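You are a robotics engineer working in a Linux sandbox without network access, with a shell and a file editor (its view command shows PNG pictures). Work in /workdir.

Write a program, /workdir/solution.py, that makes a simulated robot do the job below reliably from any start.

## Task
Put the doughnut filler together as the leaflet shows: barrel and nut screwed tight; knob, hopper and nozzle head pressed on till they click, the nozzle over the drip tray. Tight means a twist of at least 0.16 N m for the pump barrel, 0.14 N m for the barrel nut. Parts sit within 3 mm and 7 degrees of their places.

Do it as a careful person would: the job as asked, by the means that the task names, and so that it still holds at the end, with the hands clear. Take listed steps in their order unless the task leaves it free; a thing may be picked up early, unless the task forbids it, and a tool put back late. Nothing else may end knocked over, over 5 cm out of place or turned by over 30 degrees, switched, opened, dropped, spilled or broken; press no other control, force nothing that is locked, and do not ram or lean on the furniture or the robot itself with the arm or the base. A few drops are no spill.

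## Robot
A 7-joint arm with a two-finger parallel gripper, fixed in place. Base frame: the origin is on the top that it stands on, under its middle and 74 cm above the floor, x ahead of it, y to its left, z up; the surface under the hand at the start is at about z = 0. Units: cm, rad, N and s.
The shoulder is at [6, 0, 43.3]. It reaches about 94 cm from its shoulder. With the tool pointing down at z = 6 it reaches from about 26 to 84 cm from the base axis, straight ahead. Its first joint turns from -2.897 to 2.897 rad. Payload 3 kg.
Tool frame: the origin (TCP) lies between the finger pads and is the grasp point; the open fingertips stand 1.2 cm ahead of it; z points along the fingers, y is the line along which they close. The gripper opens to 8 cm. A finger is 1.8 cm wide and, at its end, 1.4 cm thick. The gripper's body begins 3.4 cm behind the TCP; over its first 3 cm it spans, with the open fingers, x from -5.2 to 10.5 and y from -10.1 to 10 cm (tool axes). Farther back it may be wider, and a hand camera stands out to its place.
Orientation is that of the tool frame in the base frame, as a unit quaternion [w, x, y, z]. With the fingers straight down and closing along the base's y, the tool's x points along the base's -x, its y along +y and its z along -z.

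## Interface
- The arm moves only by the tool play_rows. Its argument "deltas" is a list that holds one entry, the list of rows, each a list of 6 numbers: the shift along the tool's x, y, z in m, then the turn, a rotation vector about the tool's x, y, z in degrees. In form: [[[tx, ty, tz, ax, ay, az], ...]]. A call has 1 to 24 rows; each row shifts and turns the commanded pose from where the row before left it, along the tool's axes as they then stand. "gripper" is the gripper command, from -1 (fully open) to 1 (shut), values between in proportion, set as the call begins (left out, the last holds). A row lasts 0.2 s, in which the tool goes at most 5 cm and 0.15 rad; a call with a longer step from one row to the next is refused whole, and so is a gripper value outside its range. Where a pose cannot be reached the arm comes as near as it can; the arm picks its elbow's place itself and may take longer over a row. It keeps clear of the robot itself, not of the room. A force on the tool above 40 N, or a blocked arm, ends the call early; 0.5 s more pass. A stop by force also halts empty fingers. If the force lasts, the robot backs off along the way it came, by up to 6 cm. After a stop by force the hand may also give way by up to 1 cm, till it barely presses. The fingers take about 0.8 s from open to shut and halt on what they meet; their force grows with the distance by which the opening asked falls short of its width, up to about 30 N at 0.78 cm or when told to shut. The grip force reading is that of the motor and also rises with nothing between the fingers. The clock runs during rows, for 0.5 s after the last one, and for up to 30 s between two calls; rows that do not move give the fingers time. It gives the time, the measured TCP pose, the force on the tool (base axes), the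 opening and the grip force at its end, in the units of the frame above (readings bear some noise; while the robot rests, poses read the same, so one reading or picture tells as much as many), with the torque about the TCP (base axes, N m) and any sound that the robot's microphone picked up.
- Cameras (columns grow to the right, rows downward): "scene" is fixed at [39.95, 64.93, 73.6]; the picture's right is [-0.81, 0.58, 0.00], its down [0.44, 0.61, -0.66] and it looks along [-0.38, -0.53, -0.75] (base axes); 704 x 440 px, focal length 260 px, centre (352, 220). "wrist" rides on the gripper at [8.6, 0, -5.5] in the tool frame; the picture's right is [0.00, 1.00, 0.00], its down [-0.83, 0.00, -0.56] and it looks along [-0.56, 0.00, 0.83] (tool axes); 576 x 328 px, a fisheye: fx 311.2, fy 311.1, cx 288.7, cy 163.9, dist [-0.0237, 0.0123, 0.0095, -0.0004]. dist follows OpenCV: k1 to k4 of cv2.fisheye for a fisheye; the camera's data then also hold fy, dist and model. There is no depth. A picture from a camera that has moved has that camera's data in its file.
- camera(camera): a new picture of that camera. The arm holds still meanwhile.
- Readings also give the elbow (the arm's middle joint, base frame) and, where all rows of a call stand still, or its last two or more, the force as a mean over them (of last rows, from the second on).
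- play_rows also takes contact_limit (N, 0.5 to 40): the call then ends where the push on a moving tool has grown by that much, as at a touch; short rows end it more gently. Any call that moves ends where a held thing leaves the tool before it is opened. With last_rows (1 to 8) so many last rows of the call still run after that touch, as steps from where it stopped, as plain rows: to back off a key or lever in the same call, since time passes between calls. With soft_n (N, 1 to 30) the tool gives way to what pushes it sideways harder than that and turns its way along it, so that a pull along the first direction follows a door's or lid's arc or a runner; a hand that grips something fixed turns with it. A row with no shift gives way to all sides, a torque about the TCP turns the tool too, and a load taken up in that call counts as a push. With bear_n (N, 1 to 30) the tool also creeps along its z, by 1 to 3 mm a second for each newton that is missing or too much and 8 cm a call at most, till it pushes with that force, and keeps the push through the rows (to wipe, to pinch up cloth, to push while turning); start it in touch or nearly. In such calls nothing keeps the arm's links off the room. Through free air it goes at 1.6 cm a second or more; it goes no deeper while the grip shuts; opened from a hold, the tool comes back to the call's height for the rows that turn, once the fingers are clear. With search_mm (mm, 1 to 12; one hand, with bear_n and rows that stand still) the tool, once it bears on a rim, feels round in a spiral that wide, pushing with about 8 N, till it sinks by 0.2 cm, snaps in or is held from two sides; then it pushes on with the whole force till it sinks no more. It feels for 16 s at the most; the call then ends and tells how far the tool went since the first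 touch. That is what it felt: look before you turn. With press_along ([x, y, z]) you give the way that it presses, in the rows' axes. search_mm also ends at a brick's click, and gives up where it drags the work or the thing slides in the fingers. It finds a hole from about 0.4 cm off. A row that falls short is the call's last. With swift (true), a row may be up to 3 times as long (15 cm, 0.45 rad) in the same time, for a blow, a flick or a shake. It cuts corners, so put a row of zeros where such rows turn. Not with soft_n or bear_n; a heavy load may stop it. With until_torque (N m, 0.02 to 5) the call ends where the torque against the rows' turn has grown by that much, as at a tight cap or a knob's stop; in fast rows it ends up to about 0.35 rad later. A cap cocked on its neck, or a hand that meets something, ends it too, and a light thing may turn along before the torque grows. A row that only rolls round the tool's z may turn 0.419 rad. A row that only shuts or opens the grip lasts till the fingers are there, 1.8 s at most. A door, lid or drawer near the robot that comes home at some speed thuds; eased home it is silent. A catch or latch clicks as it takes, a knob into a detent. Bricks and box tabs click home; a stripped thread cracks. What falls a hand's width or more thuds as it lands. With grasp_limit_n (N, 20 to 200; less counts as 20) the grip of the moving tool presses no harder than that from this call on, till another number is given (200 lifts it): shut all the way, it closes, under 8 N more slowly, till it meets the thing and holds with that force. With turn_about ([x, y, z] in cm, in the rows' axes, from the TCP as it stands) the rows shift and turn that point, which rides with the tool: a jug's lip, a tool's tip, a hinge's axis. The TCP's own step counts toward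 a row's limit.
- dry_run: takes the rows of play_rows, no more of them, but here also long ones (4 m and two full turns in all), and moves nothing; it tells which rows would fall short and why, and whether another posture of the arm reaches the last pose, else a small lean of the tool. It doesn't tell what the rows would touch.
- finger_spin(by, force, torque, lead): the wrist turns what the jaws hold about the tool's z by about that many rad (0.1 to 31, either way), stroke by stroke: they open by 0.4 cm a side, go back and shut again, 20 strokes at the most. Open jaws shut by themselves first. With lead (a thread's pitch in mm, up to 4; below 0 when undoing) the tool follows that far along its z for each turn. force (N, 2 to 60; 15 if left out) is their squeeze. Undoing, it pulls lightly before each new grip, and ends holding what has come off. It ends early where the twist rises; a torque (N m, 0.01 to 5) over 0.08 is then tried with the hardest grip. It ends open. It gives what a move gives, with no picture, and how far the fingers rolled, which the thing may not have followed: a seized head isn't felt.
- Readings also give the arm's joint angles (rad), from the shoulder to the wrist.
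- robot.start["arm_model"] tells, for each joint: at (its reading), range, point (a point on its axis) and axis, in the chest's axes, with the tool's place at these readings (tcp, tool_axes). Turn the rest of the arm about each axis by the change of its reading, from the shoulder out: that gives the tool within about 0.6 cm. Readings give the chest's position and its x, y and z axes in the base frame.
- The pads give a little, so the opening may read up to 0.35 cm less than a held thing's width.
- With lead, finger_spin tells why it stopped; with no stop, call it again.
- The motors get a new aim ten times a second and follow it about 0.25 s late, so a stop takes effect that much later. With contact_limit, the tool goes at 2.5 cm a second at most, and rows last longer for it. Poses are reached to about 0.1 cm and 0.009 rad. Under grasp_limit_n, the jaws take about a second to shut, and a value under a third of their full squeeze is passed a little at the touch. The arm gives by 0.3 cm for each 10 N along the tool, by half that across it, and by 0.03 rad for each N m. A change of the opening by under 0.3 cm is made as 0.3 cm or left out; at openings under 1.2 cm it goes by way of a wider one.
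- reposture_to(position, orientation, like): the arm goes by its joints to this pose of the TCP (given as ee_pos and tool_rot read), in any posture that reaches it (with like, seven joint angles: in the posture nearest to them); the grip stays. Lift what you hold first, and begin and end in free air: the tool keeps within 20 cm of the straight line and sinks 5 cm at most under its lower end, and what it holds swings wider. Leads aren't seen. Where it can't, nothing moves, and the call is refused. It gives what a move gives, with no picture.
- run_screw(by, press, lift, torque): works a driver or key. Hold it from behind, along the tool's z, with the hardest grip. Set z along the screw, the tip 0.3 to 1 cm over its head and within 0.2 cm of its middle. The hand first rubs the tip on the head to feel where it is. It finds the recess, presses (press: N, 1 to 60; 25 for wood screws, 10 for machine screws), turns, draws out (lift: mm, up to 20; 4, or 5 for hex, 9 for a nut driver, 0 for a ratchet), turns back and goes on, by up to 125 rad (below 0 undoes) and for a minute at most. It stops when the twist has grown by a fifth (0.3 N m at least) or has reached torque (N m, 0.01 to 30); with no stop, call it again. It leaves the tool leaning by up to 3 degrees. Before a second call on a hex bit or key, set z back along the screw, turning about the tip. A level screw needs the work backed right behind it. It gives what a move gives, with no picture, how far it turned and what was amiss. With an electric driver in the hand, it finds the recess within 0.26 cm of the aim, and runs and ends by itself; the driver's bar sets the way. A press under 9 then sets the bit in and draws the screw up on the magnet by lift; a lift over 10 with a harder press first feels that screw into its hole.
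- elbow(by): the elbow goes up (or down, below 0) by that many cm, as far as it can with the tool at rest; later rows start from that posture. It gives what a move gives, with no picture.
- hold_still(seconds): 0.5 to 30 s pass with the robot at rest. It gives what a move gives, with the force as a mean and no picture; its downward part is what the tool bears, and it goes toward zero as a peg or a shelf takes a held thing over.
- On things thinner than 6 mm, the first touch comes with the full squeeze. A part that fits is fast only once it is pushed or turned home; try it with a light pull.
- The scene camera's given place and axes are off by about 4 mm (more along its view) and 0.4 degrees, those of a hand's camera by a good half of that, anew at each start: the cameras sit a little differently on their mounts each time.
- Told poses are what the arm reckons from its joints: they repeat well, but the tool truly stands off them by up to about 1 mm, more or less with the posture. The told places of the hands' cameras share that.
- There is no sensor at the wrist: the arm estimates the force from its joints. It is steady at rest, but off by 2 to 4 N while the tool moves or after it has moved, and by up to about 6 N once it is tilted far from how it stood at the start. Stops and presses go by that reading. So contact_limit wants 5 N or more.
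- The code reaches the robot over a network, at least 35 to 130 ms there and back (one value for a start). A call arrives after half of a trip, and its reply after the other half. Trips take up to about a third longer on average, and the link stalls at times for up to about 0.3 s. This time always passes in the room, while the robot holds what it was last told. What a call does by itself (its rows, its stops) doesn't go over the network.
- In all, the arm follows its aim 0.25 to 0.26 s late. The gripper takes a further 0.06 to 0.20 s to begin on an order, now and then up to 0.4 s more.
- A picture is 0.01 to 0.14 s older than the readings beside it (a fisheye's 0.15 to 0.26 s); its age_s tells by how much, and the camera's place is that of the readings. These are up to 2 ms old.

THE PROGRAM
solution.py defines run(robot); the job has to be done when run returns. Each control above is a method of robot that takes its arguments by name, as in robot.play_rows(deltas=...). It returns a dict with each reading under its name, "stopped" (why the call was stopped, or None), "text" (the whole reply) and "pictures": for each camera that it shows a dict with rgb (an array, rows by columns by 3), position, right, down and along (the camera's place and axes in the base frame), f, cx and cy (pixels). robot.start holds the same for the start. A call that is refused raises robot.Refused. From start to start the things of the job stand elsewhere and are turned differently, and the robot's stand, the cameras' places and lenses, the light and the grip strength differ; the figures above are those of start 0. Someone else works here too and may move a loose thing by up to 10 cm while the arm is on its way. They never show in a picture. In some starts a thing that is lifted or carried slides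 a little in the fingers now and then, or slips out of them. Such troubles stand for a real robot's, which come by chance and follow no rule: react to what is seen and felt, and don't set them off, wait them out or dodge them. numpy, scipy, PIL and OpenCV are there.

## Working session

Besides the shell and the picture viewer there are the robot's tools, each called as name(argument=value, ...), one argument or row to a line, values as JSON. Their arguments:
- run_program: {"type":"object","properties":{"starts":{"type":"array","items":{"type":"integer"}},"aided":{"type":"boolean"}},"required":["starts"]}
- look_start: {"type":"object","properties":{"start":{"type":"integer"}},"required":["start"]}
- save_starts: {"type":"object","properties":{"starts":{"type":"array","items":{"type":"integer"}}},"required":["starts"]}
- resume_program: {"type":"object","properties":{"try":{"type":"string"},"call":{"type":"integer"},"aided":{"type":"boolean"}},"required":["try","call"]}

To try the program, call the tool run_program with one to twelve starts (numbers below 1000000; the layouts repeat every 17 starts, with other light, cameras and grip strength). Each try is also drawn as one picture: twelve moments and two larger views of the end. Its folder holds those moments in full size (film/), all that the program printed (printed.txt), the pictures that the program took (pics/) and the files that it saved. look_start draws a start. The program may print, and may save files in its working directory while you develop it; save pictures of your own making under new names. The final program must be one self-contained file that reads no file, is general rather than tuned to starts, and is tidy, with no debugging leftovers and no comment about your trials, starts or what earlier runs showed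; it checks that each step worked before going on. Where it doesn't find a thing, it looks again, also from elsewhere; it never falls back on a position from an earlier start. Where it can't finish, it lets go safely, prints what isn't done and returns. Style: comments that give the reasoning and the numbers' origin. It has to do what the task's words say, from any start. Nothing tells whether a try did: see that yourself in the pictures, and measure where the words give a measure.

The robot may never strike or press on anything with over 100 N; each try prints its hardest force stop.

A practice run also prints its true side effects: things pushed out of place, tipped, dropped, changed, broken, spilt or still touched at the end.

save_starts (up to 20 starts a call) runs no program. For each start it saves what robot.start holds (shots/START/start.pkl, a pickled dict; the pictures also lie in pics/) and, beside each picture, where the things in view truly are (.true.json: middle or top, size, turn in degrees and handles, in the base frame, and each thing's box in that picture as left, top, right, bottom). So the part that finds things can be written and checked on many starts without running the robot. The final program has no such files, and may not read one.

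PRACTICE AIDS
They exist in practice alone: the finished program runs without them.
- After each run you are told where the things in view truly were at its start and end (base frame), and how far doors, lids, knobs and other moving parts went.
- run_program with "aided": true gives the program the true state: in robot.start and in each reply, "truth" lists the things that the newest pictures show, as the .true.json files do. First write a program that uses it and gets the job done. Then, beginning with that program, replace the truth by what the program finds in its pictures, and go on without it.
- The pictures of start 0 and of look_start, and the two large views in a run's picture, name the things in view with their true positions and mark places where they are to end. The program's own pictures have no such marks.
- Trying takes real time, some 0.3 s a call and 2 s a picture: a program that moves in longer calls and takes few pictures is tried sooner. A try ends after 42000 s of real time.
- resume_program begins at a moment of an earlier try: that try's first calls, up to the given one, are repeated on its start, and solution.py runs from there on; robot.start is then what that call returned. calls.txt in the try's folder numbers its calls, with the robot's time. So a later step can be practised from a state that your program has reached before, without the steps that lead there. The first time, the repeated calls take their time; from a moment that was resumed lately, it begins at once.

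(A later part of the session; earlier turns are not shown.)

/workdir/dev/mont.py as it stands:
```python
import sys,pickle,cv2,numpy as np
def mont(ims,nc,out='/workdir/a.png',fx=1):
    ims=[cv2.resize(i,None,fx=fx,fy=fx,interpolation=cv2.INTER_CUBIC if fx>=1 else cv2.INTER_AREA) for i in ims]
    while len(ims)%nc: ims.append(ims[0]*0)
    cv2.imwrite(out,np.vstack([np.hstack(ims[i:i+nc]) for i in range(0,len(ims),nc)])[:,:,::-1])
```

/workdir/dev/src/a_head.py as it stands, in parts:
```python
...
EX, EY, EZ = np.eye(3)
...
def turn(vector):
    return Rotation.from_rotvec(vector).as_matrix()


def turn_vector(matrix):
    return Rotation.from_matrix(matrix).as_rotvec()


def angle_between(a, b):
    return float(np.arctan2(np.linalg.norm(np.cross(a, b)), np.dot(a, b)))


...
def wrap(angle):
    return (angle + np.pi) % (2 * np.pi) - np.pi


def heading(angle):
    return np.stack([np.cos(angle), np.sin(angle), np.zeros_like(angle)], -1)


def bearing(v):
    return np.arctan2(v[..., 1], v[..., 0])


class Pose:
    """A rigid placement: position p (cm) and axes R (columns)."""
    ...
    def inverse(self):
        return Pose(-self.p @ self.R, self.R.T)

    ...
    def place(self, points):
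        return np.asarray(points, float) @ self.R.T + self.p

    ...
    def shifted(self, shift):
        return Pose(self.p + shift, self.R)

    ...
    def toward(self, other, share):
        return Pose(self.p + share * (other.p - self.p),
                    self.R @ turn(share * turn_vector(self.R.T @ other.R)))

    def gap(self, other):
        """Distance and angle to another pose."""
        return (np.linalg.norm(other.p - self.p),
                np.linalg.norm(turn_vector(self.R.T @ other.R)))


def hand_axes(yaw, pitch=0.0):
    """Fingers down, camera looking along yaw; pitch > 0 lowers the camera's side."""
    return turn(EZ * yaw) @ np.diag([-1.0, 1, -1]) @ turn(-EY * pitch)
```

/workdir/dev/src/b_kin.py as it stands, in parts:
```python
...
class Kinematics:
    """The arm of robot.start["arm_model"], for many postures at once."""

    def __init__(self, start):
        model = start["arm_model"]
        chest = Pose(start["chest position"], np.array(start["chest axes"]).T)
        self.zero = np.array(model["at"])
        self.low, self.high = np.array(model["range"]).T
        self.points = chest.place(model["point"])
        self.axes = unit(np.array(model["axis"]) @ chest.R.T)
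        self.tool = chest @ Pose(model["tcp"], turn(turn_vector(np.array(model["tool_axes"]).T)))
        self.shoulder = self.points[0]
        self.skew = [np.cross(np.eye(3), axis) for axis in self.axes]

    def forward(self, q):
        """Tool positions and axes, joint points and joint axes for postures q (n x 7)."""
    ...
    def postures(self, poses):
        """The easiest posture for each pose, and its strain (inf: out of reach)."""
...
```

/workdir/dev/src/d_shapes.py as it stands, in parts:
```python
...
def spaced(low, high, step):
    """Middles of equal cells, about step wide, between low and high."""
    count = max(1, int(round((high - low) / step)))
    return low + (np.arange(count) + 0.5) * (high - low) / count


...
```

```bash
cd /workdir && cat dev/lib.py dev/mini.py dev/tfind.py; cat solution.py | tail -40
```

```text
import glob,pickle,json,sys,time,os
sys.path.insert(0,'/workdir/dev')
from mont import mont
for f in sorted(glob.glob('/workdir/dev/src/*.py')): exec(compile(open(f).read(),f,'exec'))
np.set_printoptions(suppress=True,linewidth=200,precision=3)
def mkview(p): return View(p,Pose(p['p'],p['R']) if 'dist' in p else None,p['width'])
def crop(shape,pose,v,size=360,mult=1.15,col=(0,255,0),draw=True):
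    m=pose.place(shape.middle); c=v.project(m); h=shape.reach*v.scale(m)*mult; s=size/2/h
    im=cv2.warpAffine(v.rgb,np.array([[s,0,size/2-s*c[0]],[0,s,size/2-s*c[1]]]),(size,size),flags=cv2.INTER_CUBIC)
    if draw:
      for u in (outline(shape,pose,v).uv-c)*s+size/2: cv2.circle(im,tuple(int(x) for x in np.round(u*16)),16,col,-1,cv2.LINE_AA,4)
    return im
SH={s.name:s for s in (VALVE,SEAL,BARREL,SPRING,PISTON,NUT,DOSE,KNOB,HOPPER,NOZZLE,LID,BASE,LEAFLET)}
def truth(s):
    T=json.load(open(f'/workdir/shots/{s%17}/pics/000_scene.true.json'))['things']
    return T
import numpy as np, cv2, time, pickle
from scipy.spatial.transform import Rotation as Rot
def qR(q): return Rot.from_quat([q[1],q[2],q[3],q[0]]).as_matrix()
def Rq(R):
    q=Rot.from_matrix(R).as_quat(); return [float(q[3]),float(q[0]),float(q[1]),float(q[2])]
def rv(v): return Rot.from_rotvec(v).as_matrix()
DOWN=np.diag([-1.,1,-1])
def down(yaw,pitch=0.): return rv([0,0,yaw])@DOWN@rv([0,-pitch,0])
CAMP=np.array([8.75,-.04,-5.48]); CAMA=np.array([-.5625,0,.8268])
class M:
    def __init__(s,robot):
        s.r=robot; s.up(robot.start); s.pics=[]
    def up(s,o):
        s.o=o; s.p=np.array(o['ee_pos']); s.R=qR(o['tool_rot']); s.q=np.array(o['joint angles']); return o
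    def rows(s,p0,R0,p,R,step=4.5,ang=.14):
        d=Rot.from_matrix(R0.T@R).as_rotvec()
        n=int(max(1,np.ceil(np.linalg.norm(p-p0)/step),np.ceil(np.linalg.norm(d)/ang)))
        out=[]
        for i in range(n):
            Ri=R0@rv(d*i/n)
            out.append([*map(float,Ri.T@(p-p0)/n/100),*map(float,np.degrees(d/n))])
        return out
    def go(s,p,R=None,step=4.5,**k):
        R=s.R if R is None else R
        rows=s.rows(s.p,s.R,np.array(p,float),R,step)
        for i in range(0,len(rows),24):
            s.up(s.r.play_rows(deltas=[rows[i:i+24]],**k))
            if s.o['stopped']: print('STOP',s.o['stopped']); break
        print('go',np.round(p,2),'err',(s.p-p).round(2),np.round(Rot.from_matrix(R.T@s.R).as_rotvec(),4),'q',s.q.round(2),'t',s.o['clock'],'F',s.o['contact_force'])
        return s.o
    def grip(s,w,**k):
        return s.up(s.r.play_rows(deltas=[[[0]*6]],gripper=float(1-w/4),**k))
    def view(s,pt,yaw,pitch,dist,tag='',up=0.2):
        R=down(yaw,pitch)
        a=rv([0,up,0])@CAMA
        s.go(np.array(pt)-R@(CAMP+a*dist),R)
        return s.snap(tag)
    def snap(s,tag='',cam='wrist'):
        o=s.r.camera(camera=cam); pic=dict(o['pictures'][cam]); pic.update(tag=tag,p=s.p,R=s.R,truth=o.get('truth'),width=s.o['width'],q=s.q); s.pics.append(pic); return o
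    def save(s): pickle.dump(s.pics,open('pics.pkl','wb'))
exec(open('/workdir/dev/lib.py').read())
for d in sys.argv[1:]:
    s=int(d.split('start')[1]); P=pickle.load(open(d+'/pics.pkl','rb')); t0=time.time()
    vs=[mkview(p) for p in P if p['tag'] in('in','out')]; tb=Table(vs); S=Search(vs,tb,[(STAND,Pose())]); out=[]
    for sh in (LEAFLET,BASE,LID,HOPPER,BARREL,SEAL,SEAL,DOSE,NOZZLE,PISTON,NUT,KNOB,SPRING,VALVE,VALVE):
        F=S.find(sh)
        if not F: out.append(sh.name+' NONE'); continue
        f=F[0]; c=f.pose.place((sh.cloud.min(0)+sh.cloud.max(0))/2); S.score(sh,f.pose)
        T=[t for k in (0,17) for t in json.load(open(f'/workdir/shots/{s%17+k}/pics/000_scene.true.json'))['things'] if t['name']==sh.name]
        e,dt=min([(np.linalg.norm(c-t['centre']),abs(np.degrees(f.pose.tilt)-t['tilt'])) for t in T] or [(0,0)])
        m=f.pose.place(sh.middle)
        oth=max([g.score for g in F if np.linalg.norm(g.pose.place(sh.middle)-m)>4 and min([np.linalg.norm(g.pose.place(sh.middle)-t['centre']) for t in T]+[9])>4]+[0])
        alt=max([g.score for g in F if np.linalg.norm(g.pose.place(sh.middle)-m)<4 and (angle_between(g.pose.axis,f.pose.axis) if sh.round else g.pose.gap(f.pose)[1])>.5]+[0])
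        out.append(f"{sh.name.split()[-1 if sh in(LID,BARREL,NUT,KNOB,BASE) else 0][:4]} {f.score*100:.0f}/{oth*100:.0f}/{alt*100:.0f}"+(f" !!e{e:.1f} t{dt:.0f}" if e>.7 or dt>8 else ''))
        S.claim(sh,f.pose)
    print(s,(tb.half*2).round(),f'{time.time()-t0:.0f}s',' | '.join(out),flush=True)
        o=s.r.camera(camera=cam); pic=dict(o['pictures'][cam]); pic.update(tag=tag,p=s.p,R=s.R,truth=o.get('truth'),width=s.o['width'],q=s.q); s.pics.append(pic); return o
    def save(s): pickle.dump(s.pics,open('pics.pkl','wb'))
def run(robot):
    m=M(robot); k=Kinematics(robot.start); log=open('log.txt','w')
    def rep(P):
        q,s=k.postures([P])
        try: o=m.up(robot.reposture_to(position=P.p.tolist(),orientation=Rq(P.R),like=q[0].tolist()))
        except robot.Refused as e: print('REF',e,s); return
        if o['stopped']: print(o['stopped'])
    G=np.stack(np.meshgrid(np.arange(-45,110.),np.arange(-95,100.),[0.],indexing='ij'),-1)[:,:,0]
    def wood(v):
        l=np.log(cv2.GaussianBlur(v.rgb.astype('f4'),(0,0),1)+4); a=l[...,0]-l[...,1]; b=l[...,1]-l[...,2]
        return sample(((a>.05)&(a<.5)&(b>.1)&(a+b>.25)&(l[...,0]>4))*v.open,v.project(G))>.5
    W=wood(View(robot.start['pictures']['scene']))
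    def table():
        n,lab,st,_=cv2.connectedComponentsWithStats(cv2.morphologyEx(W.astype('u1'),cv2.MORPH_OPEN,np.ones((3,3))))
        return cv2.convexHull(G[lab==1+np.argmax(st[1:,4])][:,:2].astype('f4'))
    def inside(h,p): return cv2.pointPolygonTest(h,(float(p[0]),float(p[1])),True)
    def snap(tag):
        nonlocal W
        m.snap(tag); W|=wood(View(m.pics[-1],Pose(m.p,m.R)))
    S=k.shoulder*[1,1,0]
    m.up(robot.play_rows(deltas=[m.rows(m.p,m.R,np.array([m.p[0],m.p[1],34]),m.R)]))
    for a in np.radians(np.arange(-90,121,30)):
        rep(Pose(S+heading(a)*35+EZ*31,hand_axes(a,-.5))); snap('in')
    for a in np.radians(np.arange(130,-101,-20)):
        h=table()
        if inside(h,S+heading(a)*50)<-4: continue
        r=46
        while r<62 and inside(h,S+heading(a)*(r+2))>12: r+=2
        rep(Pose(S+heading(a)*r+EZ*32,hand_axes(a,-.25))); snap('out')
    m.snap('scene','scene')
    m.save()
    rep(Pose([40,0,32],hand_axes(0)))
    for i in range(2):
        P=Pose([40+i*3,2*i,30-i],hand_axes(.2*i))
        for j in range(4):
            m.up(robot.play_rows(deltas=[m.rows(m.p,m.R,P.p,P.R)]))
            print((m.p-P.p).round(2),turn_vector(P.R.T@m.R).round(4),file=log)
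    log.close()
```

View /workdir/start0/pics/000_scene.png

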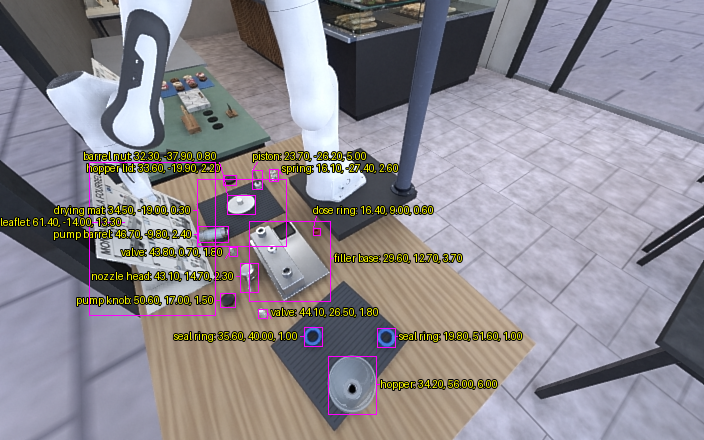

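```bash
cd /workdir && cat lay.py; python3 - <<'E'
import json
for s in range(17):
    T={}
    for k in (s,s+17):
        for t in json.load(open(f'shots/{k}/pics/000_scene.true.json'))['things']:
            T[(t['name'],round(t['centre'][0]/3),round(t['centre'][1]/3))]=t
    b=[t for t in T.values() if t['name']=='filler base'][0]; l=[t for t in T.values() if t['name']=='leaflet'][0]
    print(s,'base',b['centre'][:2],b['yaw'],'leaf',l['centre'][:2],l['yaw'])
t=json.load(open('shots/1/pics/000_scene.true.json')); print({k:(v if k!='things' else v[:2]) for k,v in t.items()})
E
python3 lay.py 1
```

```text
import json,pickle,sys
ab={'filler base':'BASE','valve':'v','seal ring':'s','hopper lid':'lid','spring':'spr','piston':'pis','dose ring':'dose','hopper':'hop','nozzle head':'noz','pump barrel':'bar','barrel nut':'nut','pump knob':'knob','leaflet':'leaf','drying mat':'mat'}
for s in map(int,sys.argv[1:]):
    t=json.load(open(f'shots/{s}/pics/000_scene.true.json'))['things']
    d=pickle.load(open(f'shots/{s}/start.pkl','rb'))
    print('---',s,d['ee_pos'],d['pictures']['scene']['position'].round(),d['pictures']['scene']['f'])
    print('  ','; '.join(f"{ab.get(x['name'],x['name'])} {x['centre'][0]:.0f},{x['centre'][1]:.0f}"+(f" y{x['yaw']:.0f}" if x['name'] in('filler base','leaflet') else '')+(f" T{x['tilt']}" if x['tilt'] else '')+('' if 'box' in x else ' NB') for x in t))
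0 base [29.6, 12.7] -89.0 leaf [61.4, -14.0] -90.0
1 base [37.2, 9.3] -42.0 leaf [76.3, 10.2] -45.0
2 base [37.0, 2.6] -38.0 leaf [73.5, 3.7] -44.0
--- 1 [24.38, 33.53, 29.23] [ 40. -50.  74.] 329.1
   BASE 37,9 y-42; v 38,-9; s 11,48; v 68,-14; s 3,35; lid 64,-23; spr 49,18; pis 60,-7; dose 46,-7; hop 22,41; noz 33,39; bar 40,-34 T91; nut 49,-18 T11; knob 20,2; mat 16,36Traceback (most recent call last):
  File "<stdin>", line 7, in <module>
IndexError: list index out of range
```

```bash
cd /workdir && python3 - <<'E'
import json
for s in range(17):
    T={}
    for k in (s,s+17):
        for t in json.load(open(f'shots/{k}/pics/000_scene.true.json'))['things']:
            T[t['name']]=t
    f=lambda n:(T[n]['centre'][:2],T[n]['yaw']) if n in T else None
    print(s,'base',f('filler base'),'leaf',f('leaflet'))
t=json.load(open('shots/1/pics/000_scene.true.json')); print({k:(v if k!='things' else '') for k,v in t.items()})
for x in t['things']: print(x['name'],x['centre'],x['size'],x['yaw'],x['tilt'])
E
python3 lay.py 2 7 3
```

```text
0 base ([29.6, 12.7], -89.0) leaf ([61.4, -14.0], -90.0)
1 base ([37.2, 9.3], -42.0) leaf ([76.3, 10.2], -45.0)
2 base ([37.0, 2.6], -38.0) leaf ([73.5, 3.7], -44.0)
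3 base ([38.2, 3.6], -54.0) leaf None
4 base ([34.0, 9.1], -41.0) leaf ([74.5, 12.3], -45.0)
5 base ([32.1, 19.5], -86.0) leaf ([60.2, -0.4], -93.0)
6 base ([43.8, -3.5], 140.0) leaf None
7 base ([46.7, -1.4], -45.0) leaf None
8 base ([33.2, 7.5], -47.0) leaf None
9 base ([37.3, 32.4], 2.0) leaf None
10 base ([40.7, -1.8], -48.0) leaf None
11 base ([27.0, -19.0], -90.0) leaf ([55.5, -46.0], -90.0)
12 base ([28.2, 17.7], -44.0) leaf None
13 base ([49.0, -3.3], -144.0) leaf ([44.9, -39.8], -136.0)
14 base ([21.9, 23.3], -45.0) leaf ([60.4, 26.3], -45.0)
15 base ([33.9, 7.5], -43.0) leaf None
16 base ([34.2, 9.5], -49.0) leaf ([74.5, 12.3], -45.0)
{'time_s': 0.0, 'things': ''}
filler base [37.2, 9.3, 3.7] [27.0, 16.0, 7.4] -42.0 0
valve [37.8, -9.3, 1.8] [1.6, 1.6, 3.6] -63.0 0
seal ring [11.0, 47.9, 1.0] [4.6, 4.6, 0.9] -73.0 0
valve [68.2, -14.4, 2.3] [1.6, 1.6, 3.6] -46.0 0
seal ring [3.4, 34.6, 1.0] [4.6, 4.6, 0.9] -42.0 0
hopper lid [63.7, -22.6, 2.2] [10.4, 10.4, 3.3] -116.0 0
spring [49.4, 17.8, 2.6] [2.5, 2.3, 5.1] -30.0 0
piston [60.2, -6.7, 5.0] [2.8, 2.8, 9.0] -25.0 0
dose ring [45.9, -7.3, 1.1] [2.6, 2.6, 1.2] 141.0 0
hopper [22.2, 40.9, 6.0] [10.1, 10.1, 11.0] 137.0 0
nozzle head [32.8, 38.9, 2.8] [4.3, 10.0, 4.6] 133.0 0
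pump barrel [40.5, -34.5, 2.0] [4.0, 4.0, 8.5] -39.0 91
barrel nut [49.2, -17.7, 1.2] [5.0, 5.0, 1.6] 120.0 11
pump knob [20.5, 1.5, 1.5] [3.8, 3.8, 2.9] -142.0 0
drying mat [15.7, 36.3, 0.3] [25.0, 27.0, 0.5] -42.0 0
--- 2 [46.53, -5.03, 35.29] [ 5. 50. 74.] 314.4
   BASE 37,3 y-38; v 43,29; s 24,21; v 43,-24; s 30,25; lid 66,-30; spr 23,-11; pis 33,-17; dose 59,-21; hop 22,35; noz -6,30; bar 44,15 T91; nut 54,-12; knob 11,30; leaf 74,4 y-44; mat 58,-21
--- 7 [37.75, 25.74, 35.59] [ 5. 50. 58.] 293.2
   BASE 47,-1 y-45; v 23,43; s 53,13; v 66,-32; s 8,31; lid 76,-28; spr 61,8; pis 55,-40; dose 38,-10; hop 33,23; noz 57,27; bar 64,-10 T91; nut 66,-22; knob 39,33; mat 26,19
--- 3 [34.87, -28.92, 27.45] [ 5. 50. 58.] 284.0
   BASE 38,4 y-54; v 42,19; s 8,39 T8; v 72,-26; s 39,33; lid 77,-16; spr 48,21; pis 30,-14; dose 53,-24 T17; hop 50,36; noz 21,35; bar 62,-16 T91; nut 54,-13; knob 24,47; mat 63,-14
```

```bash
cd /workdir && cat > dev/exp_base.py <<'E'
import pickle,time
np.set_printoptions(suppress=True,linewidth=200,precision=3)
LOG=open('log.txt','w')
def L(*a): print(*a,file=LOG,flush=True)
def Rq(R):
    q=Rotation.from_matrix(R).as_quat(); return [float(q[3]),float(q[0]),float(q[1]),float(q[2])]
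CAM=Pose([8.75,-.04,-5.48],np.array([[0,1,0],[-.8268,0,-.5625],[-.5625,0,.8268]]).T)
class A:
    def __init__(s,robot):
        s.r=robot; s.k=Kinematics(START0); s.up(robot.start); s.aim=s.pose; s.pics=[]
    def up(s,o,tag=None):
        w,*v=o['tool_rot']; s.o=o; s.pose=Pose(o['ee_pos'],Rotation.from_quat([*v,w]).as_matrix()); s.q=np.array(o['joint angles'])
        if tag or o.get('stopped'):
            ex={k:v for k,v in o.items() if k not in('stopped','text','clock','ee_pos','tool_rot','contact_force','moment','width','grasp_force','joint angles','elbow',"joints allow a turn about the tool's z of",'truth','pictures','chest position','chest axes','arm_model')}
            L(tag,'t',o['clock'],'p',s.pose.p,'F',o['contact_force'],'M',o['moment'],'w',o['width'],o['grasp_force'],o.get('stopped') or '',ex or '')
        return o
    def rows(s,G,step=4.5,ang=.14):
        d,a=s.aim.gap(G); n=int(max(1,np.ceil(d/step),np.ceil(a/ang))); P=[s.aim.toward(G,i/n) for i in range(n+1)]
        return [[*map(float,(a.inverse@b).p/100),*map(float,np.degrees(turn_vector((a.inverse@b).R)))] for a,b in zip(P,P[1:])]
    def go(s,G,tag=None,step=3,**k):
        rows=s.rows(G,step)
        for i in range(0,len(rows),24):
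            s.up(s.r.play_rows(deltas=[rows[i:i+24]],**k),tag)
            if s.o['stopped']: break
        s.aim=s.pose if s.o['stopped'] else G
    def dz(s,z,tag=None,**k): s.go(s.aim.shifted(EZ*z),tag,**k)
    def still(s,n,tag=None,**k):
        s.up(s.r.play_rows(deltas=[[[0]*6]*n],**k),tag)
        if 'bear_n' in k: s.aim=s.pose
    def grip(s,w,tag=None,**k): s.still(1,tag,gripper=float(1-w/4),**k)
    def rep(s,P,d=0):
        q,st=s.k.postures([P])
        try: s.up(s.r.reposture_to(position=P.p.tolist(),orientation=Rq(P.R),like=q[0].tolist())); s.aim=P
        except s.r.Refused as e:
            if d>2: raise
            p,R,_,_=s.k.forward((s.q+q[0])/2); s.rep(Pose(p[0],R[0]),d+1); s.rep(P,d+1)
    def over(s,P,z=28):
        if s.aim.p[2]<z-1: s.dz(z-s.aim.p[2])
        s.rep(Pose([*P.p[:2],max(z,P.p[2])],P.R)); s.go(P)
    def snap(s,tag='',cam='wrist',show=()):
        o=s.r.camera(camera=cam); pic=dict(o['pictures'][cam]); pic.update(tag=tag,p=s.pose.p,R=s.pose.R,truth=o.get('truth'),width=s.o['width'],q=s.q); s.pics.append(pic)
        for t in o.get('truth') or []:
            if t['name'] in show and np.linalg.norm(np.array(t['centre'])-s.pose.p)<20: L('   T',t['name'],t['centre'],t['size'],t['yaw'],t['tilt'])
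    def save(s): pickle.dump(s.pics,open('pics.pkl','wb'))
def where(n,i=0):
    t=[t for t in TR if t['name']==n][i]; return np.array(t['centre'])-EZ*t['size'][2]/2
def tr(n): return [t for t in TR if t['name']==n][0]
B=Pose(where('filler base'),turn(EZ*np.radians(tr('filler base')['yaw'])))
BY=np.radians(tr('filler base')['yaw'])
def run(robot):
    a=A(robot)
    try: job(a)
    finally: a.save()
E
cat > dev/mkexp.py <<'E'
import sys,json,pickle,numpy as np
s=int(sys.argv[1]); st=pickle.load(open(f'/workdir/shots/{s}/start.pkl','rb'))
T={}
for k in (s,s+17):
    for t in json.load(open(f'/workdir/shots/{k}/pics/000_scene.true.json'))['things']: T[(t['name'],tuple(t['centre']))]={k:t[k] for k in('name','centre','size','yaw','tilt')}
src=open('/workdir/dev/src/a_head.py').read()+open('/workdir/dev/src/b_kin.py').read()
src+='TR='+repr(list(T.values()))+'\nSTART0='+repr({k:st[k] for k in('arm_model','chest position','chest axes')})+'\n'
open('/workdir/solution.py','w').write(src+open('/workdir/dev/exp_base.py').read()+sys.stdin.read())
E
python3 dev/mkexp.py 2 <<'E'
def job(a):
    for i,port in enumerate(([-8.5,3,5.4],[10,3,5.4])):
        p=where('valve',i); R=hand_axes(bearing(p))
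        a.over(Pose(p+EZ*9,R),22); a.grip(4); a.dz(-5.4); a.grip(0,'grip valve'); a.dz(8); a.snap('valve_hand',show=['valve'])
        P=B.place(port); a.over(Pose(P+EZ*(2+3.6+1),hand_axes(0)),22); a.snap('valve_hover',show=['valve'])
        a.dz(-4,'valve down',contact_limit=6,step=.3); a.snap('valve_in',show=['valve']); a.grip(3,'open'); a.dz(4); a.snap('valve_done',show=['valve'])
    for i,port in enumerate(([-8.5,3,5.4],[10,3,5.4])):
        p=where('seal ring',i); R=hand_axes(.6)
        a.over(Pose(p+EZ*7,R),24); a.grip(6); a.dz(-5.65)
        for w in (4.8,4.45,4.1,3.7,0) if i==0 else (4.3,):
            a.grip(w,f'grip seal {w}'); a.snap('seal_grip')
        if i==0: a.grip(6); a.grip(4.3,'regrip')
        a.dz(8,'lifted'); a.snap('seal_hand',show=['seal ring'])
        P=B.place(port); a.over(Pose(P+EZ*(6),hand_axes(0)),24); a.snap('seal_hover',show=['seal ring'])
        a.dz(-5.5,'seal down',contact_limit=6,step=.3); a.snap('seal_in',show=['seal ring'])
        a.still(5,'seal search',bear_n=12,search_mm=4); L(a.o['text']); a.grip(6,'open'); a.dz(5,'up'); a.snap('seal_done',show=['seal ring','filler base'])
E
```

```text
(no output)
```

run_program(
  starts=[2],
  aided=true,
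)

```text
start 2: the program crashed; ended at 14 s after 15 calls; force stops 3, the hardest at 109 N; side effects: filler valve is still touched; picture: runs/009_start2/film.png
truly, at the start (base frame, cm): filler base middle [37.0, 2.6, 3.7], turned -38.0 degrees; valve middle [43.4, 28.6, 1.8], turned -175.0 degrees; seal ring middle [24.1, 21.0, 1.0], turned 142.0 degrees; valve middle [43.0, -24.1, 2.3], turned 74.0 degrees; seal ring middle [30.3, 25.2, 1.0], turned -141.0 degrees; hopper lid middle [65.6, -30.4, 2.2], turned 74.0 degrees; spring middle [22.9, -11.4, 2.6], turned -10.0 degrees; piston middle [32.6, -17.2, 4.5], turned -104.0 degrees; dose ring middle [58.6, -21.4, 1.1], turned -83.0 degrees; hopper middle [21.9, 35.3, 6.0], turned 56.0 degrees; nozzle head middle [-5.8, 29.8, 2.3], turned -161.0 degrees; pump barrel middle [44.1, 15.3, 2.0], turned -58.0 degrees; barrel nut middle [54.1, -11.5, 1.3], turned -16.0 degrees; pump knob middle [11.3, 29.7, 2.0], turned 66.0 degrees; leaflet middle [73.5, 3.7, 13.3], turned -44.0 degrees; drying mat middle [58.2, -20.9, 0.3], turned -30.0 degrees
truly, at the end (base frame, cm): filler base middle [37.0, 2.6, 3.7], turned -38.0 degrees; valve middle [65.8, 37.0, 52.6], turned 174.0 degrees; seal ring middle [24.1, 21.0, 1.0], turned 142.0 degrees; valve middle [43.0, -24.1, 2.3], turned 74.0 degrees; seal ring middle [30.3, 25.2, 1.0], turned -141.0 degrees; hopper lid middle [65.6, -30.4, 2.2], turned 74.0 degrees; spring middle [22.9, -11.4, 2.6], turned -10.0 degrees; piston middle [32.6, -17.2, 4.5], turned -104.0 degrees; dose ring middle [58.6, -21.4, 1.1], turned -83.0 degrees; hopper middle [21.9, 35.3, 6.0], turned 56.0 degrees; nozzle head middle [-5.8, 29.8, 2.3], turned -161.0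 degrees; pump barrel middle [44.1, 15.3, 2.0], turned -58.0 degrees; barrel nut middle [54.1, -11.5, 1.3], turned -16.0 degrees; pump knob middle [11.3, 29.7, 2.0], turned 66.0 degrees
k.py", line 54, in _answer
Refused: it found no way there; nothing moved

During handling of the above exception, another exception occurred:

Traceback (most recent call last):
  File "solution.py", line 213, in rep
    try: s.up(s.r.reposture_to(position=P.p.tolist(),orientation=Rq(P.R),like=q[0].tolist())); s.aim=P
              ~~~~~~~~~~~~~~~~^^^^^^^^^^^^^^^^^^^^^^^^^^^^^^^^^^^^^^^^^^^^^^^^^^^^^^^^^^^^^^
Refused: it found no way there; nothing moved

During handling of the above exception, another exception occurred:

Traceback (most recent call last):
  File "solution.py", line 232, in run
    try: job(a)
         ~~~^^^
  File "solution.py", line 238, in job
    P=B.place(port); a.over(Pose(P+EZ*(2+3.6+1),hand_axes(0)),22); a.snap('valve_hover',show=['valve'])
                     ~~~~~~^^^^^^^^^^^^^^^^^^^^^^^^^^^^^^^^^^^^^^
  File "solution.py", line 219, in over
    s.rep(Pose([*P.p[:2],max(z,P.p[2])],P.R)); s.go(P)
    ~~~~~^^^^^^^^^^^^^^^^^^^^^^^^^^^^^^^^^^^^
  File "solution.py", line 216, in rep
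    p,R,_,_=s.k.forward((s.q+q[0])/2); s.rep(Pose(p[0],R[0]),d+1); s.rep(P,d+1)
                                                                   ~~~~~^^^^^^^
  File "solution.py", line 216, in rep
    p,R,_,_=s.k.forward((s.q+q[0])/2); s.rep(Pose(p[0],R[0]),d+1); s.rep(P,d+1)
                                                                   ~~~~~^^^^^^^
  File "solution.py", line 216, in rep
    p,R,_,_=s.k.forward((s.q+q[0])/2); s.rep(Pose(p[0],R[0]),d+1); s.rep(P,d+1)
                                                                   ~~~~~^^^^^^^
  File "solution.py", line 213, in rep
    try: s.up(s.r.reposture_to(position=P.p.tolist(),orientation=Rq(P.R),like=q[0].tolist())); s.aim=P
              ~~~~~~~~~~~~~~~~^^^^^^^^^^^^^^^^^^^^^^^^^^^^^^^^^^^^^^^^^^^^^^^^^^^^^^^^^^^^^^
Refused: it found no way there; nothing moved
```

```bash
cd /workdir && cut -c1-330 runs/009_start2/log.txt; cut -c1-260 runs/009_start2/calls.txt
```

```text
grip valve t 6.8 p [43.41 28.6   3.58] F [1.2, -1.6, -1.3] M [0.22, -0.1, 0.03] w 1.09 37.3  {'mean force': [1.23, -1.59, -1.3]}
   T valve [43.4, 28.6, 9.9] [1.6, 1.6, 3.6] -175.0 0
None t 11.4 p [63.65 37.25 50.65] F [1.3, 0.0, -3.7] M [0.17, -0.34, 0.09] w 1.09 36.9 the force on the tool passed its limit at 109 N (the readings are from after the stop); the commanded pose is now the measured one {'stops so far': '1, the hardest at 109 N'}
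None t 12.6 p [64.55 36.92 52.71] F [1.6, 0.0, -2.8] M [0.02, -0.05, 0.02] w 1.09 37.4 the force on the tool passed its limit at 56 N (the readings are from after the stop); the commanded pose is now the measured one {'stops so far': '2, the hardest at 109 N'}
None t 13.7 p [65.25 36.59 54.73] F [0.9, 0.0, -1.4] M [-0.06, -0.14, 0.02] w 1.09 37.2 the force on the tool passed its limit at 44 N (the readings are from after the stop); the commanded pose is now the measured one {'stops so far': '3, the hardest at 109 N'}
1 2.0 s reposture_to
2 3.5 s play_rows
3 4.6 s play_rows
4 5.7 s play_rows
5 6.8 s play_rows
6 8.1 s play_rows
7 8.2 s camera
8 9.5 s play_rows
9 11.4 s reposture_to
10 12.6 s reposture_to
11 13.7 s reposture_to
```

```bash
cd /workdir && grep -m3 -n Refused: runs/009_start2/printed.txt | cut -c1-300; python3 - <<'E'
exec(open('/workdir/dev/lib.py').read())
st=pickle.load(open('shots/2/start.pkl','rb')); k=Kinematics(st)
print(k.low,k.high,k.zero,st['ee_pos'],st['tool_rot'])
B=Pose([37,2.6,0],turn(EZ*np.radians(-38))); P=B.place([-8.5,3,22])
for G in (Pose([43.4,28.6,22],hand_axes(.58)),Pose(P,hand_axes(0)),Pose(P,hand_axes(0.)),Pose(P,hand_axes(.3))): print(G.p,k.postures([G]))
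E
```

```text
10:Refused: it found no way there; nothing moved
23:Refused: it found no way there; nothing moved
36:Refused: it found no way there; nothing moved
[-2.862 -1.728 -2.862  0.105 -2.862 -0.576 -3.648] [2.862 1.728 2.862 3.037 2.862 3.124 2.077] [-0.119 -0.31  -0.004  2.625 -0.002  0.826 -0.121] [46.53, -5.03, 35.29] [0.0, 0.0, 1.0, 0.0]
[43.4 28.6 22. ] (array([[ 0.653,  0.167, -0.   ,  2.5  ,  0.   ,  0.475,  0.073]]), array([0.]))
[32.149 10.197 22.   ] (array([[0., 0., 0., 0., 0., 0., 0.]]), array([inf]))
[32.149 10.197 22.   ] (array([[0., 0., 0., 0., 0., 0., 0.]]), array([inf]))
[32.149 10.197 22.   ] (array([[0., 0., 0., 0., 0., 0., 0.]]), array([inf]))
```

```bash
cd /workdir && python3 - <<'E'
exec(open('/workdir/dev/lib.py').read())
st=pickle.load(open('shots/2/start.pkl','rb')); k=Kinematics(st)
print(k.points.round(1).tolist(),k.axes.round(2).tolist())
for q4 in (2.8,2.9,3.0,3.037):
    p,R,pts,ax=k.forward([0,0,0,q4,0,0,0]); print(q4,np.linalg.norm(pts[0,5]-k.shoulder))
rs=np.arange(18,36,1.)
for z in (2,6,10,14,18,22,26,30,34,38):
    q,s=k.postures([Pose([6+r,0,z],hand_axes(0.)) for r in rs]); print(z,rs[np.isfinite(s)].min(), q[np.isfinite(s)][0])
for s in range(17):
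    b=[t for kk in (s,s+17) for t in json.load(open(f'shots/{kk}/pics/000_scene.true.json'))['things'] if t['name']=='filler base'][0]
    B=Pose([*b['centre'][:2],0],turn(EZ*np.radians(b['yaw']))); 
    print(s,[Kinematics(pickle.load(open(f'shots/{kk}/start.pkl','rb'))).shoulder.round(1).tolist() for kk in (s,s+17)],np.linalg.norm((B.place([INLET,PUMP,OUTLET])-k.shoulder)[:,:2],axis=1).round(1))
E
```

```text
[[6.0, 0.0, 43.3], [6.0, 0.0, 43.3], [-3.6, 1.2, 73.4], [4.2, 0.2, 75.9], [37.8, -3.9, 56.0], [37.8, -3.9, 56.0], [46.5, -5.0, 45.3]] [[0.0, 0.0, 1.0], [0.12, 0.99, 0.0], [-0.3, 0.04, 0.95], [0.12, 0.99, 0.0], [0.73, -0.09, -0.68], [0.12, 0.99, -0.0], [0.0, -0.0, -1.0]]
2.8 28.94476545128687
2.9 25.717490780709767
3.0 22.45976585716314
3.037 21.251430669158736
2 18.0 [ 0.337  0.713 -0.121  2.669  2.815  0.25  -2.58 ]
6 18.0 [ 0.315  0.555 -0.109  2.744  2.785  0.165 -2.567]
10 18.0 [ 0.323  0.384 -0.084  2.82   2.67   0.07  -2.426]
14 18.0 [ 0.376  0.168  0.026  2.971  2.203 -0.005 -1.801]
18 31.0 [-0.    -0.025 -0.     2.993 -0.     0.173 -0.   ]
22 31.0 [-0.    -0.216 -0.     3.007 -0.     0.35  -0.   ]
26 31.0 [-0.005 -0.387  0.007  3.     0.005  0.529 -0.004]
30 30.0 [-0.006 -0.571  0.007  3.     0.006  0.713 -0.005]
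34 28.0 [-0.009 -0.775  0.011  3.004  0.009  0.913 -0.007]
38 25.0 [-0.014 -0.999  0.015  3.003  0.014  1.137 -0.012]
0 [[6.0, -0.0, 43.3], [6.0, 0.0, 43.3]] [33.9 28.7 26.9]
1 [[6.0, 0.0, 43.3], [6.0, 0.0, 43.3]] [31.9 36.2 40.9]
2 [[6.0, 0.0, 43.3], [6.0, 0.0, 43.3]] [28.1 34.6 40.8]
3 [[6.0, 0.0, 43.3], [6.0, -0.0, 43.3]] [32.1 36.  40.6]
4 [[6.0, 0.0, 43.3], [6.0, -0.0, 43.3]] [29.  33.1 37.8]
5 [[6.0, 0.0, 43.3], [6.0, 0.0, 43.3]] [40.1 34.2 31.3]
6 [[6.0, 0.0, 43.3], [6.0, 0.0, 43.3]] [43.9 34.6 28.2]
7 [[6.0, 0.0, 43.3], [6.0, 0.0, 43.3]] [37.4 44.3 50.3]
8 [[6.0, -0.0, 43.3], [6.0, 0.0, 43.3]] [28.4 31.8 36.3]
9 [[6.0, -0.0, 43.3], [6.0, -0.0, 43.3]] [41.8 48.6 54.5]
10 [[6.0, -0.0, 43.3], [6.0, 0.0, 43.3]] [31.9 38.3 44.2]
11 [[6.0, 0.0, 43.3], [6.0, 0.0, 43.3]] [26.2 31.9 37.7]
12 [[6.0, -0.0, 43.3], [6.0, 0.0, 43.3]] [31.5 31.7 34. ]
13 [[6.0, -0.0, 43.3], [6.0, -0.0, 43.3]] [51.7 43.7 38.5]
14 [[6.0, 0.0, 43.3], [6.0, -0.0, 43.3]] [33.6 30.9 31.1]
15 [[6.0, 0.0, 43.3], [6.0, -0.0, 43.3]] [28.3 32.5 37.4]
16 [[6.0, 0.0, 43.3], [6.0, 0.0, 43.3]] [30.6 33.3 37.2]
```

```bash
cd /workdir && cat > dev/src/b_kin.py <<'E'
# -------------------------------------------------------------- kinematics

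def turns(axis, angles):
    """Rotations about one axis for an array of angles."""
    skew, angles = np.cross(np.eye(3), axis), np.asarray(angles)[..., None, None]
    return np.eye(3) + np.sin(angles) * skew + (1 - np.cos(angles)) * (skew @ skew)


class Kinematics:
    """The arm of robot.start["arm_model"]; stretched upward, it turns about z, y, z, y, z, y, z."""

    def __init__(self, start):
        model = start["arm_model"]
        self.low, self.high = np.array(model["range"]).T
        frames, points = self.frames(np.array(model["at"])), np.array(model["point"])
        self.shoulder = start["chest position"] + points[1]
        self.upper = (points[3] - points[1]) @ frames[2]
        self.fore = (points[5] - points[3]) @ frames[3]
        self.hand = (model["tcp"] - points[5]) @ frames[5]

    @staticmethod
    def frames(q):
        """The axes of each link for postures q."""
        frames = [np.eye(3)]
        for j in range(7):
            frames.append(frames[-1] @ turns(EY if j % 2 else EZ, q[..., j]))
        return frames[1:]

    def links(self, q):
        """Poses of the forearm at the elbow, the forearm at the wrist, the wrist and the tool."""
        frames = self.frames(q)
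        elbow = self.shoulder + frames[2] @ self.upper
        wrist = elbow + frames[3] @ self.fore
        return (Pose(elbow, frames[3]), Pose(wrist, frames[4]), Pose(wrist, frames[5]),
                Pose(wrist + frames[5] @ self.hand, frames[6]))

    def tool(self, q):
        return self.links(q)[3]

    def solutions(self, pose):
        """All postures for a pose, and their strain (inf where there is none).

        Given the last joint, the wrist's place follows; its distance from the shoulder gives the
        elbow, its direction the two wrist joints (two ways), and the shoulder turns the rest.
        """
        q7 = np.repeat(spaced(self.low[6], self.high[6], 0.05), 2)
        way = np.resize([1, -1], len(q7))
        R6 = pose.R @ turns(EZ, -q7)
        span = np.einsum("nij,ni->nj", R6, pose.p - R6 @ self.hand - self.shoulder)
        upper, fore = np.linalg.norm(self.upper), np.linalg.norm(self.fore)
        bend = ((span ** 2).sum(1) - upper ** 2 - fore ** 2) / (2 * upper * fore)
        q4 = angle_between(self.upper, self.fore) + np.arccos(np.clip(bend, -1, 1))
        span4 = turns(EY, -q4) @ self.upper + self.fore
        rise = span4[:, 2] / np.hypot(span[:, 0], span[:, 2])
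        q6 = wrap(way * np.arccos(np.clip(rise, -1, 1)) - np.arctan2(span[:, 0], span[:, 2]))
        q5 = wrap(bearing(span4) - bearing(np.einsum("nij,nj->ni", turns(EY, q6), span)))
        R3 = R6 @ turns(EY, -q6) @ turns(EZ, -q5) @ turns(EY, -q4)
        side = np.where(R3[:, 2, 0] < 0, 1, -1)
        q = np.stack([bearing(R3[:, :, 2] * side[:, None]), side * np.arccos(np.clip(R3[:, 2, 2], -1, 1)),
                      np.arctan2(side * R3[:, 2, 1], -side * R3[:, 2, 0]), q4, q5, q6, q7], 1)
        room = np.minimum(q - self.low, self.high - q)
        room[:, 3] = np.minimum(room[:, 3], np.arccos(np.clip(bend, -1, 1)) / 2)
        # Strain is about 0 in an easy posture, 1 and more near a joint's end or with the elbow leaning.
        strain = 3 * (np.clip(1 - room / 0.3, 0, 1) ** 2).sum(1) + 5 * R3[:, 2, 1] ** 2 + 0.15 * q5 ** 2
        elbow_up = np.cross(R3[:, :, 1], EZ) @ (pose.p - 21 * pose.axis - self.shoulder) > 0
        return q, np.where((np.abs(bend) < 1) & (np.abs(rise) < 1) & (room.min(1) > 0.02) & elbow_up, strain, np.inf)

    def postures(self, poses):
        """Postures that run through the poses with the last joint at rest, and the worst strain."""
        q, strain = map(np.array, zip(*[self.solutions(pose) for pose in poses]))
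        worst = strain.max(0) + 0.2 * q[0, :, 2] ** 2
        return q[:, worst.argmin()], worst.min()


E
python3 - <<'E'
exec(open('/workdir/dev/lib.py').read())
st=pickle.load(open('shots/2/start.pkl','rb')); k=Kinematics(st); print(k.upper,k.fore,k.hand,k.tool(np.array(st['joint angles'])).p,st['ee_pos'])
t0=time.time()
for r in (16,20,24,26,28,30,32,35,40,60,70,75,78):
    P=[Pose([6+r,0,z],hand_axes(0.)) for z in (28,20,8)]
    q,s=k.postures(P); print(r,round(s,2),q[0].round(2),q[2].round(2),np.round(k.tool(q[0]).gap(P[0]),2))
print((time.time()-t0)/39)
E
python3 - <<'E'
s=open('/workdir/dev/exp_base.py').read()
a=s.index('    def rep('); b=s.index('    def snap')
s=s[:a]+'''    def rep(s,P,q,d=0):
        try: s.up(s.r.reposture_to(position=P.p.tolist(),orientation=Rq(P.R),like=q.tolist())); s.aim=P
        except s.r.Refused as e:
            L('refused',P.p,q,s.q,e)
            if d>1: raise
            m=(s.q+q)/2; s.rep(s.k.tool(m),m,d+1); s.rep(P,q,d+1)
        assert not s.o['stopped']
    def over(s,P,z=28):
        if s.aim.p[2]<z-1: s.dz(z-s.aim.p[2])
        H=Pose([*P.p[:2],max(z,P.p[2])],P.R); q,st=s.k.postures([H,H.toward(P,.5),P,P.shifted(-EZ*6)]); assert np.isfinite(st)
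        s.rep(H,q[0]); s.go(P)
        if s.pose.gap(P)[0]>.2: L('SHORT',s.pose.p,P.p,s.q)
'''+s[b:]
s=s.replace("'arm_model')","'arm_model','mean force','stops so far')")
open('/workdir/dev/exp_base.py','w').write(s)
E
python3 dev/mkexp.py 2 <<'E'
def job(a):
    for r,yaw in ((26,-1.1),(26,0.4),(26,-2.5),(30,-1.1)):
        a.over(Pose(heading(-1.1)*r+[6,0,30],hand_axes(yaw)),30); L('start',r,yaw,a.q)
        for z in (-5,-5,-5,-5,20): a.dz(z); L('  ',a.q,(a.pose.p-a.aim.p).round(2))
    for i,port in enumerate(([-8.5,3,5.4],[10,3,5.4])):
        p=where('valve',i); R=hand_axes(bearing(p))
        a.over(Pose(p+EZ*9,R),22); a.grip(4); a.dz(-5.4); a.grip(0,'grip valve'); a.dz(8); a.snap('valve_hand',show=['valve'])
        P=B.place(port); a.over(Pose(P+EZ*(2+3.6+1),hand_axes(0)),22); a.snap('valve_hover',show=['valve'])
        a.dz(-4,'valve down',contact_limit=6,step=.3); a.snap('valve_in',show=['valve']); a.grip(3,'open'); a.dz(4); a.snap('valve_done',show=['valve'])
    for i,port in enumerate(([-8.5,3,5.4],[10,3,5.4])):
        p=where('seal ring',i); R=hand_axes(.6)
        a.over(Pose(p+EZ*7,R),24); a.grip(6); a.dz(-5.65)
        for w in (4.8,4.45,4.1,3.7,0) if i==0 else (4.3,):
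            a.grip(w,f'grip seal {w}'); a.snap('seal_grip')
        if i==0: a.grip(6); a.grip(4.3,'regrip')
        a.dz(8,'lifted'); a.snap('seal_hand',show=['seal ring'])
        P=B.place(port); a.over(Pose(P+EZ*(6),hand_axes(0)),24); a.snap('seal_hover',show=['seal ring'])
        a.dz(-5.5,'seal down',contact_limit=6,step=.3); a.snap('seal_in',show=['seal ring'])
        a.still(5,'seal search',bear_n=12,search_mm=4); a.grip(6,'open'); a.dz(5,'up'); a.snap('seal_done',show=['seal ring','filler base'])
E
```

```text
[ 8.251 -0.001 31.6  ] [-8.251  0.005 38.399] [-8.796 -0.002 20.705] [46.535 -4.965 35.312] [46.53, -5.03, 35.29]
16 inf [-0.64 -0.44  0.47  2.93 -2.81 -0.63 -3.62] [-0.28  0.47  0.1   2.82 -2.85  0.15 -3.62] [0. 0.]
20 inf [-0.84 -0.33  0.68  2.81 -2.78 -0.63 -3.62] [-0.19  0.48  0.04  2.71 -2.82  0.06 -3.62] [0. 0.]
24 inf [-1.15 -0.27  1.    2.69 -2.76 -0.64 -3.62] [-0.1   0.51 -0.02  2.6  -2.78 -0.03 -3.62] [0. 0.]
26 inf [-1.34 -0.25  1.2   2.62 -2.74 -0.65 -3.62] [-0.06  0.53 -0.06  2.54 -2.77 -0.08 -3.62] [0. 0.]
28 5.36 [ 0.85 -0.98 -1.1   2.99 -1.02  1.05  0.7 ] [ 0.3   0.52 -0.47  2.88 -0.83 -0.31  0.7 ] [0. 0.]
30 2.78 [-0.42 -0.56  0.55  3.    0.45  0.68 -0.31] [-0.1   0.47  0.18  2.88  0.38 -0.22 -0.31] [0. 0.]
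32 1.79 [-0.42 -0.47  0.51  2.95  0.37  0.64 -0.26] [-0.04  0.47  0.12  2.84  0.32 -0.17 -0.26] [0. 0.]
35 0.69 [-0.02 -0.32  0.02  2.87  0.01  0.59 -0.01] [-0.    0.47  0.    2.77  0.01 -0.1  -0.01] [0. 0.]
40 0.0 [-0.03 -0.17  0.03  2.71  0.01  0.6  -0.01] [ 0.    0.5  -0.    2.63  0.01  0.01 -0.01] [0. 0.]
60 0.0 [ 0.02  0.34 -0.02  2.02  0.01  0.78 -0.01] [ 0.01  0.77 -0.01  1.95  0.01  0.42 -0.01] [0. 0.]
70 0.0 [ 0.01  0.62 -0.02  1.57  0.01  0.95 -0.01] [ 0.01  0.99 -0.01  1.48  0.01  0.67 -0.01] [0. 0.]
75 0.0 [ 0.01  0.8  -0.02  1.26  0.01  1.08 -0.01] [ 0.01  1.16 -0.01  1.15  0.02  0.83 -0.01] [0. 0.]
78 0.45 [ 0.01  0.95 -0.02  1.    0.02  1.2  -0.01] [ 0.01  1.32 -0.02  0.83  0.02  0.98 -0.01] [0. 0.]
0.0007844093518379407
```

run_program(
  starts=[2],
  aided=true,
)

```text
start 2: the program crashed; ended at 0 s after 0 calls; force stops 0; side effects: none; picture: runs/010_start2/film.png
truly, at the start (base frame, cm): filler base middle [37.0, 2.6, 3.7], turned -38.0 degrees; valve middle [43.4, 28.6, 1.8], turned -175.0 degrees; seal ring middle [24.1, 21.0, 1.0], turned 142.0 degrees; valve middle [43.0, -24.1, 2.3], turned 74.0 degrees; seal ring middle [30.3, 25.2, 1.0], turned -141.0 degrees; hopper lid middle [65.6, -30.4, 2.2], turned 74.0 degrees; spring middle [22.9, -11.4, 2.6], turned -10.0 degrees; piston middle [32.6, -17.2, 4.5], turned -104.0 degrees; dose ring middle [58.6, -21.4, 1.1], turned -83.0 degrees; hopper middle [21.9, 35.3, 6.0], turned 56.0 degrees; nozzle head middle [-5.8, 29.8, 2.3], turned -161.0 degrees; pump barrel middle [44.1, 15.3, 2.0], turned -58.0 degrees; barrel nut middle [54.1, -11.5, 1.3], turned -16.0 degrees; pump knob middle [11.3, 29.7, 2.0], turned 66.0 degrees; leaflet middle [73.5, 3.7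, 13.3], turned -44.0 degrees; drying mat middle [58.2, -20.9, 0.3], turned -30.0 degrees
truly, at the end (base frame, cm): filler base middle [37.0, 2.6, 3.7], turned -38.0 degrees; valve middle [43.4, 28.6, 1.8], turned -175.0 degrees; seal ring middle [24.1, 21.0, 1.0], turned 142.0 degrees; valve middle [43.0, -24.1, 2.3], turned 74.0 degrees; seal ring middle [30.3, 25.2, 1.0], turned -141.0 degrees; hopper lid middle [65.6, -30.4, 2.2], turned 74.0 degrees; spring middle [22.9, -11.4, 2.6], turned -10.0 degrees; piston middle [32.6, -17.2, 4.5], turned -104.0 degrees; dose ring middle [58.6, -21.4, 1.1], turned -83.0 degrees; hopper middle [21.9, 35.3, 6.0], turned 56.0 degrees; nozzle head middle [-5.8, 29.8, 2.3], turned -161.0 degrees; pump barrel middle [44.1, 15.3, 2.0], turned -58.0 degrees; barrel nut middle [54.1, -11.5, 1.3], turned -16.0 degrees; pump knob middle [11.3, 29.7, 2.0], turned 66.0 degrees; leaflet middle [73.5, 3.7, 13.3], turned -44.0 degrees; drying mat middle [58.2, -20.9, 0.3], turned -30.0 degrees
Traceback (most recent call last):
  File "solution.py", line 230, in run
    try: job(a)
         ~~~^^^
  File "solution.py", line 234, in job
    a.over(Pose(heading(-1.1)*r+[6,0,30],hand_axes(yaw)),30); L('start',r,yaw,a.q)
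    ~~~~~~^^^^^^^^^^^^^^^^^^^^^^^^^^^^^^^^^^^^^^^^^^^^^^^^^^
  File "solution.py", line 215, in over
    H=Pose([*P.p[:2],max(z,P.p[2])],P.R); q,st=s.k.postures([H,H.toward(P,.5),P,P.shifted(-EZ*6)]); assert np.isfinite(st)
                                               ~~~~~~~~~~~~^^^^^^^^^^^^^^^^^^^^^^^^^^^^^^^^^^^^^^^
  File "solution.py", line 169, in postures
    q, strain = map(np.array, zip(*[self.solutions(pose) for pose in poses]))
                                    ~~~~~~~~~~~~~~^^^^^^
  File "solution.py", line 145, in solutions
    q7 = np.repeat(spaced(self.low[6], self.high[6], 0.05), 2)
                   ^^^^^^
NameError: name 'spaced' is not defined
```

```bash
cd /workdir && cat > lg <<'E'
#!/bin/bash
d=$(ls -d /workdir/runs/* | tail -1); sed -e 's/ (the readings are from after the stop)//; s/; the commanded pose is now the measured one//' $d/log.txt | cut -c1-${1:-260}; tail -1 $d/calls.txt
E
chmod +x lg; ./lg
```

```text
tail: cannot open '/workdir/runs/010_start2/calls.txt' for reading: No such file or directory
```

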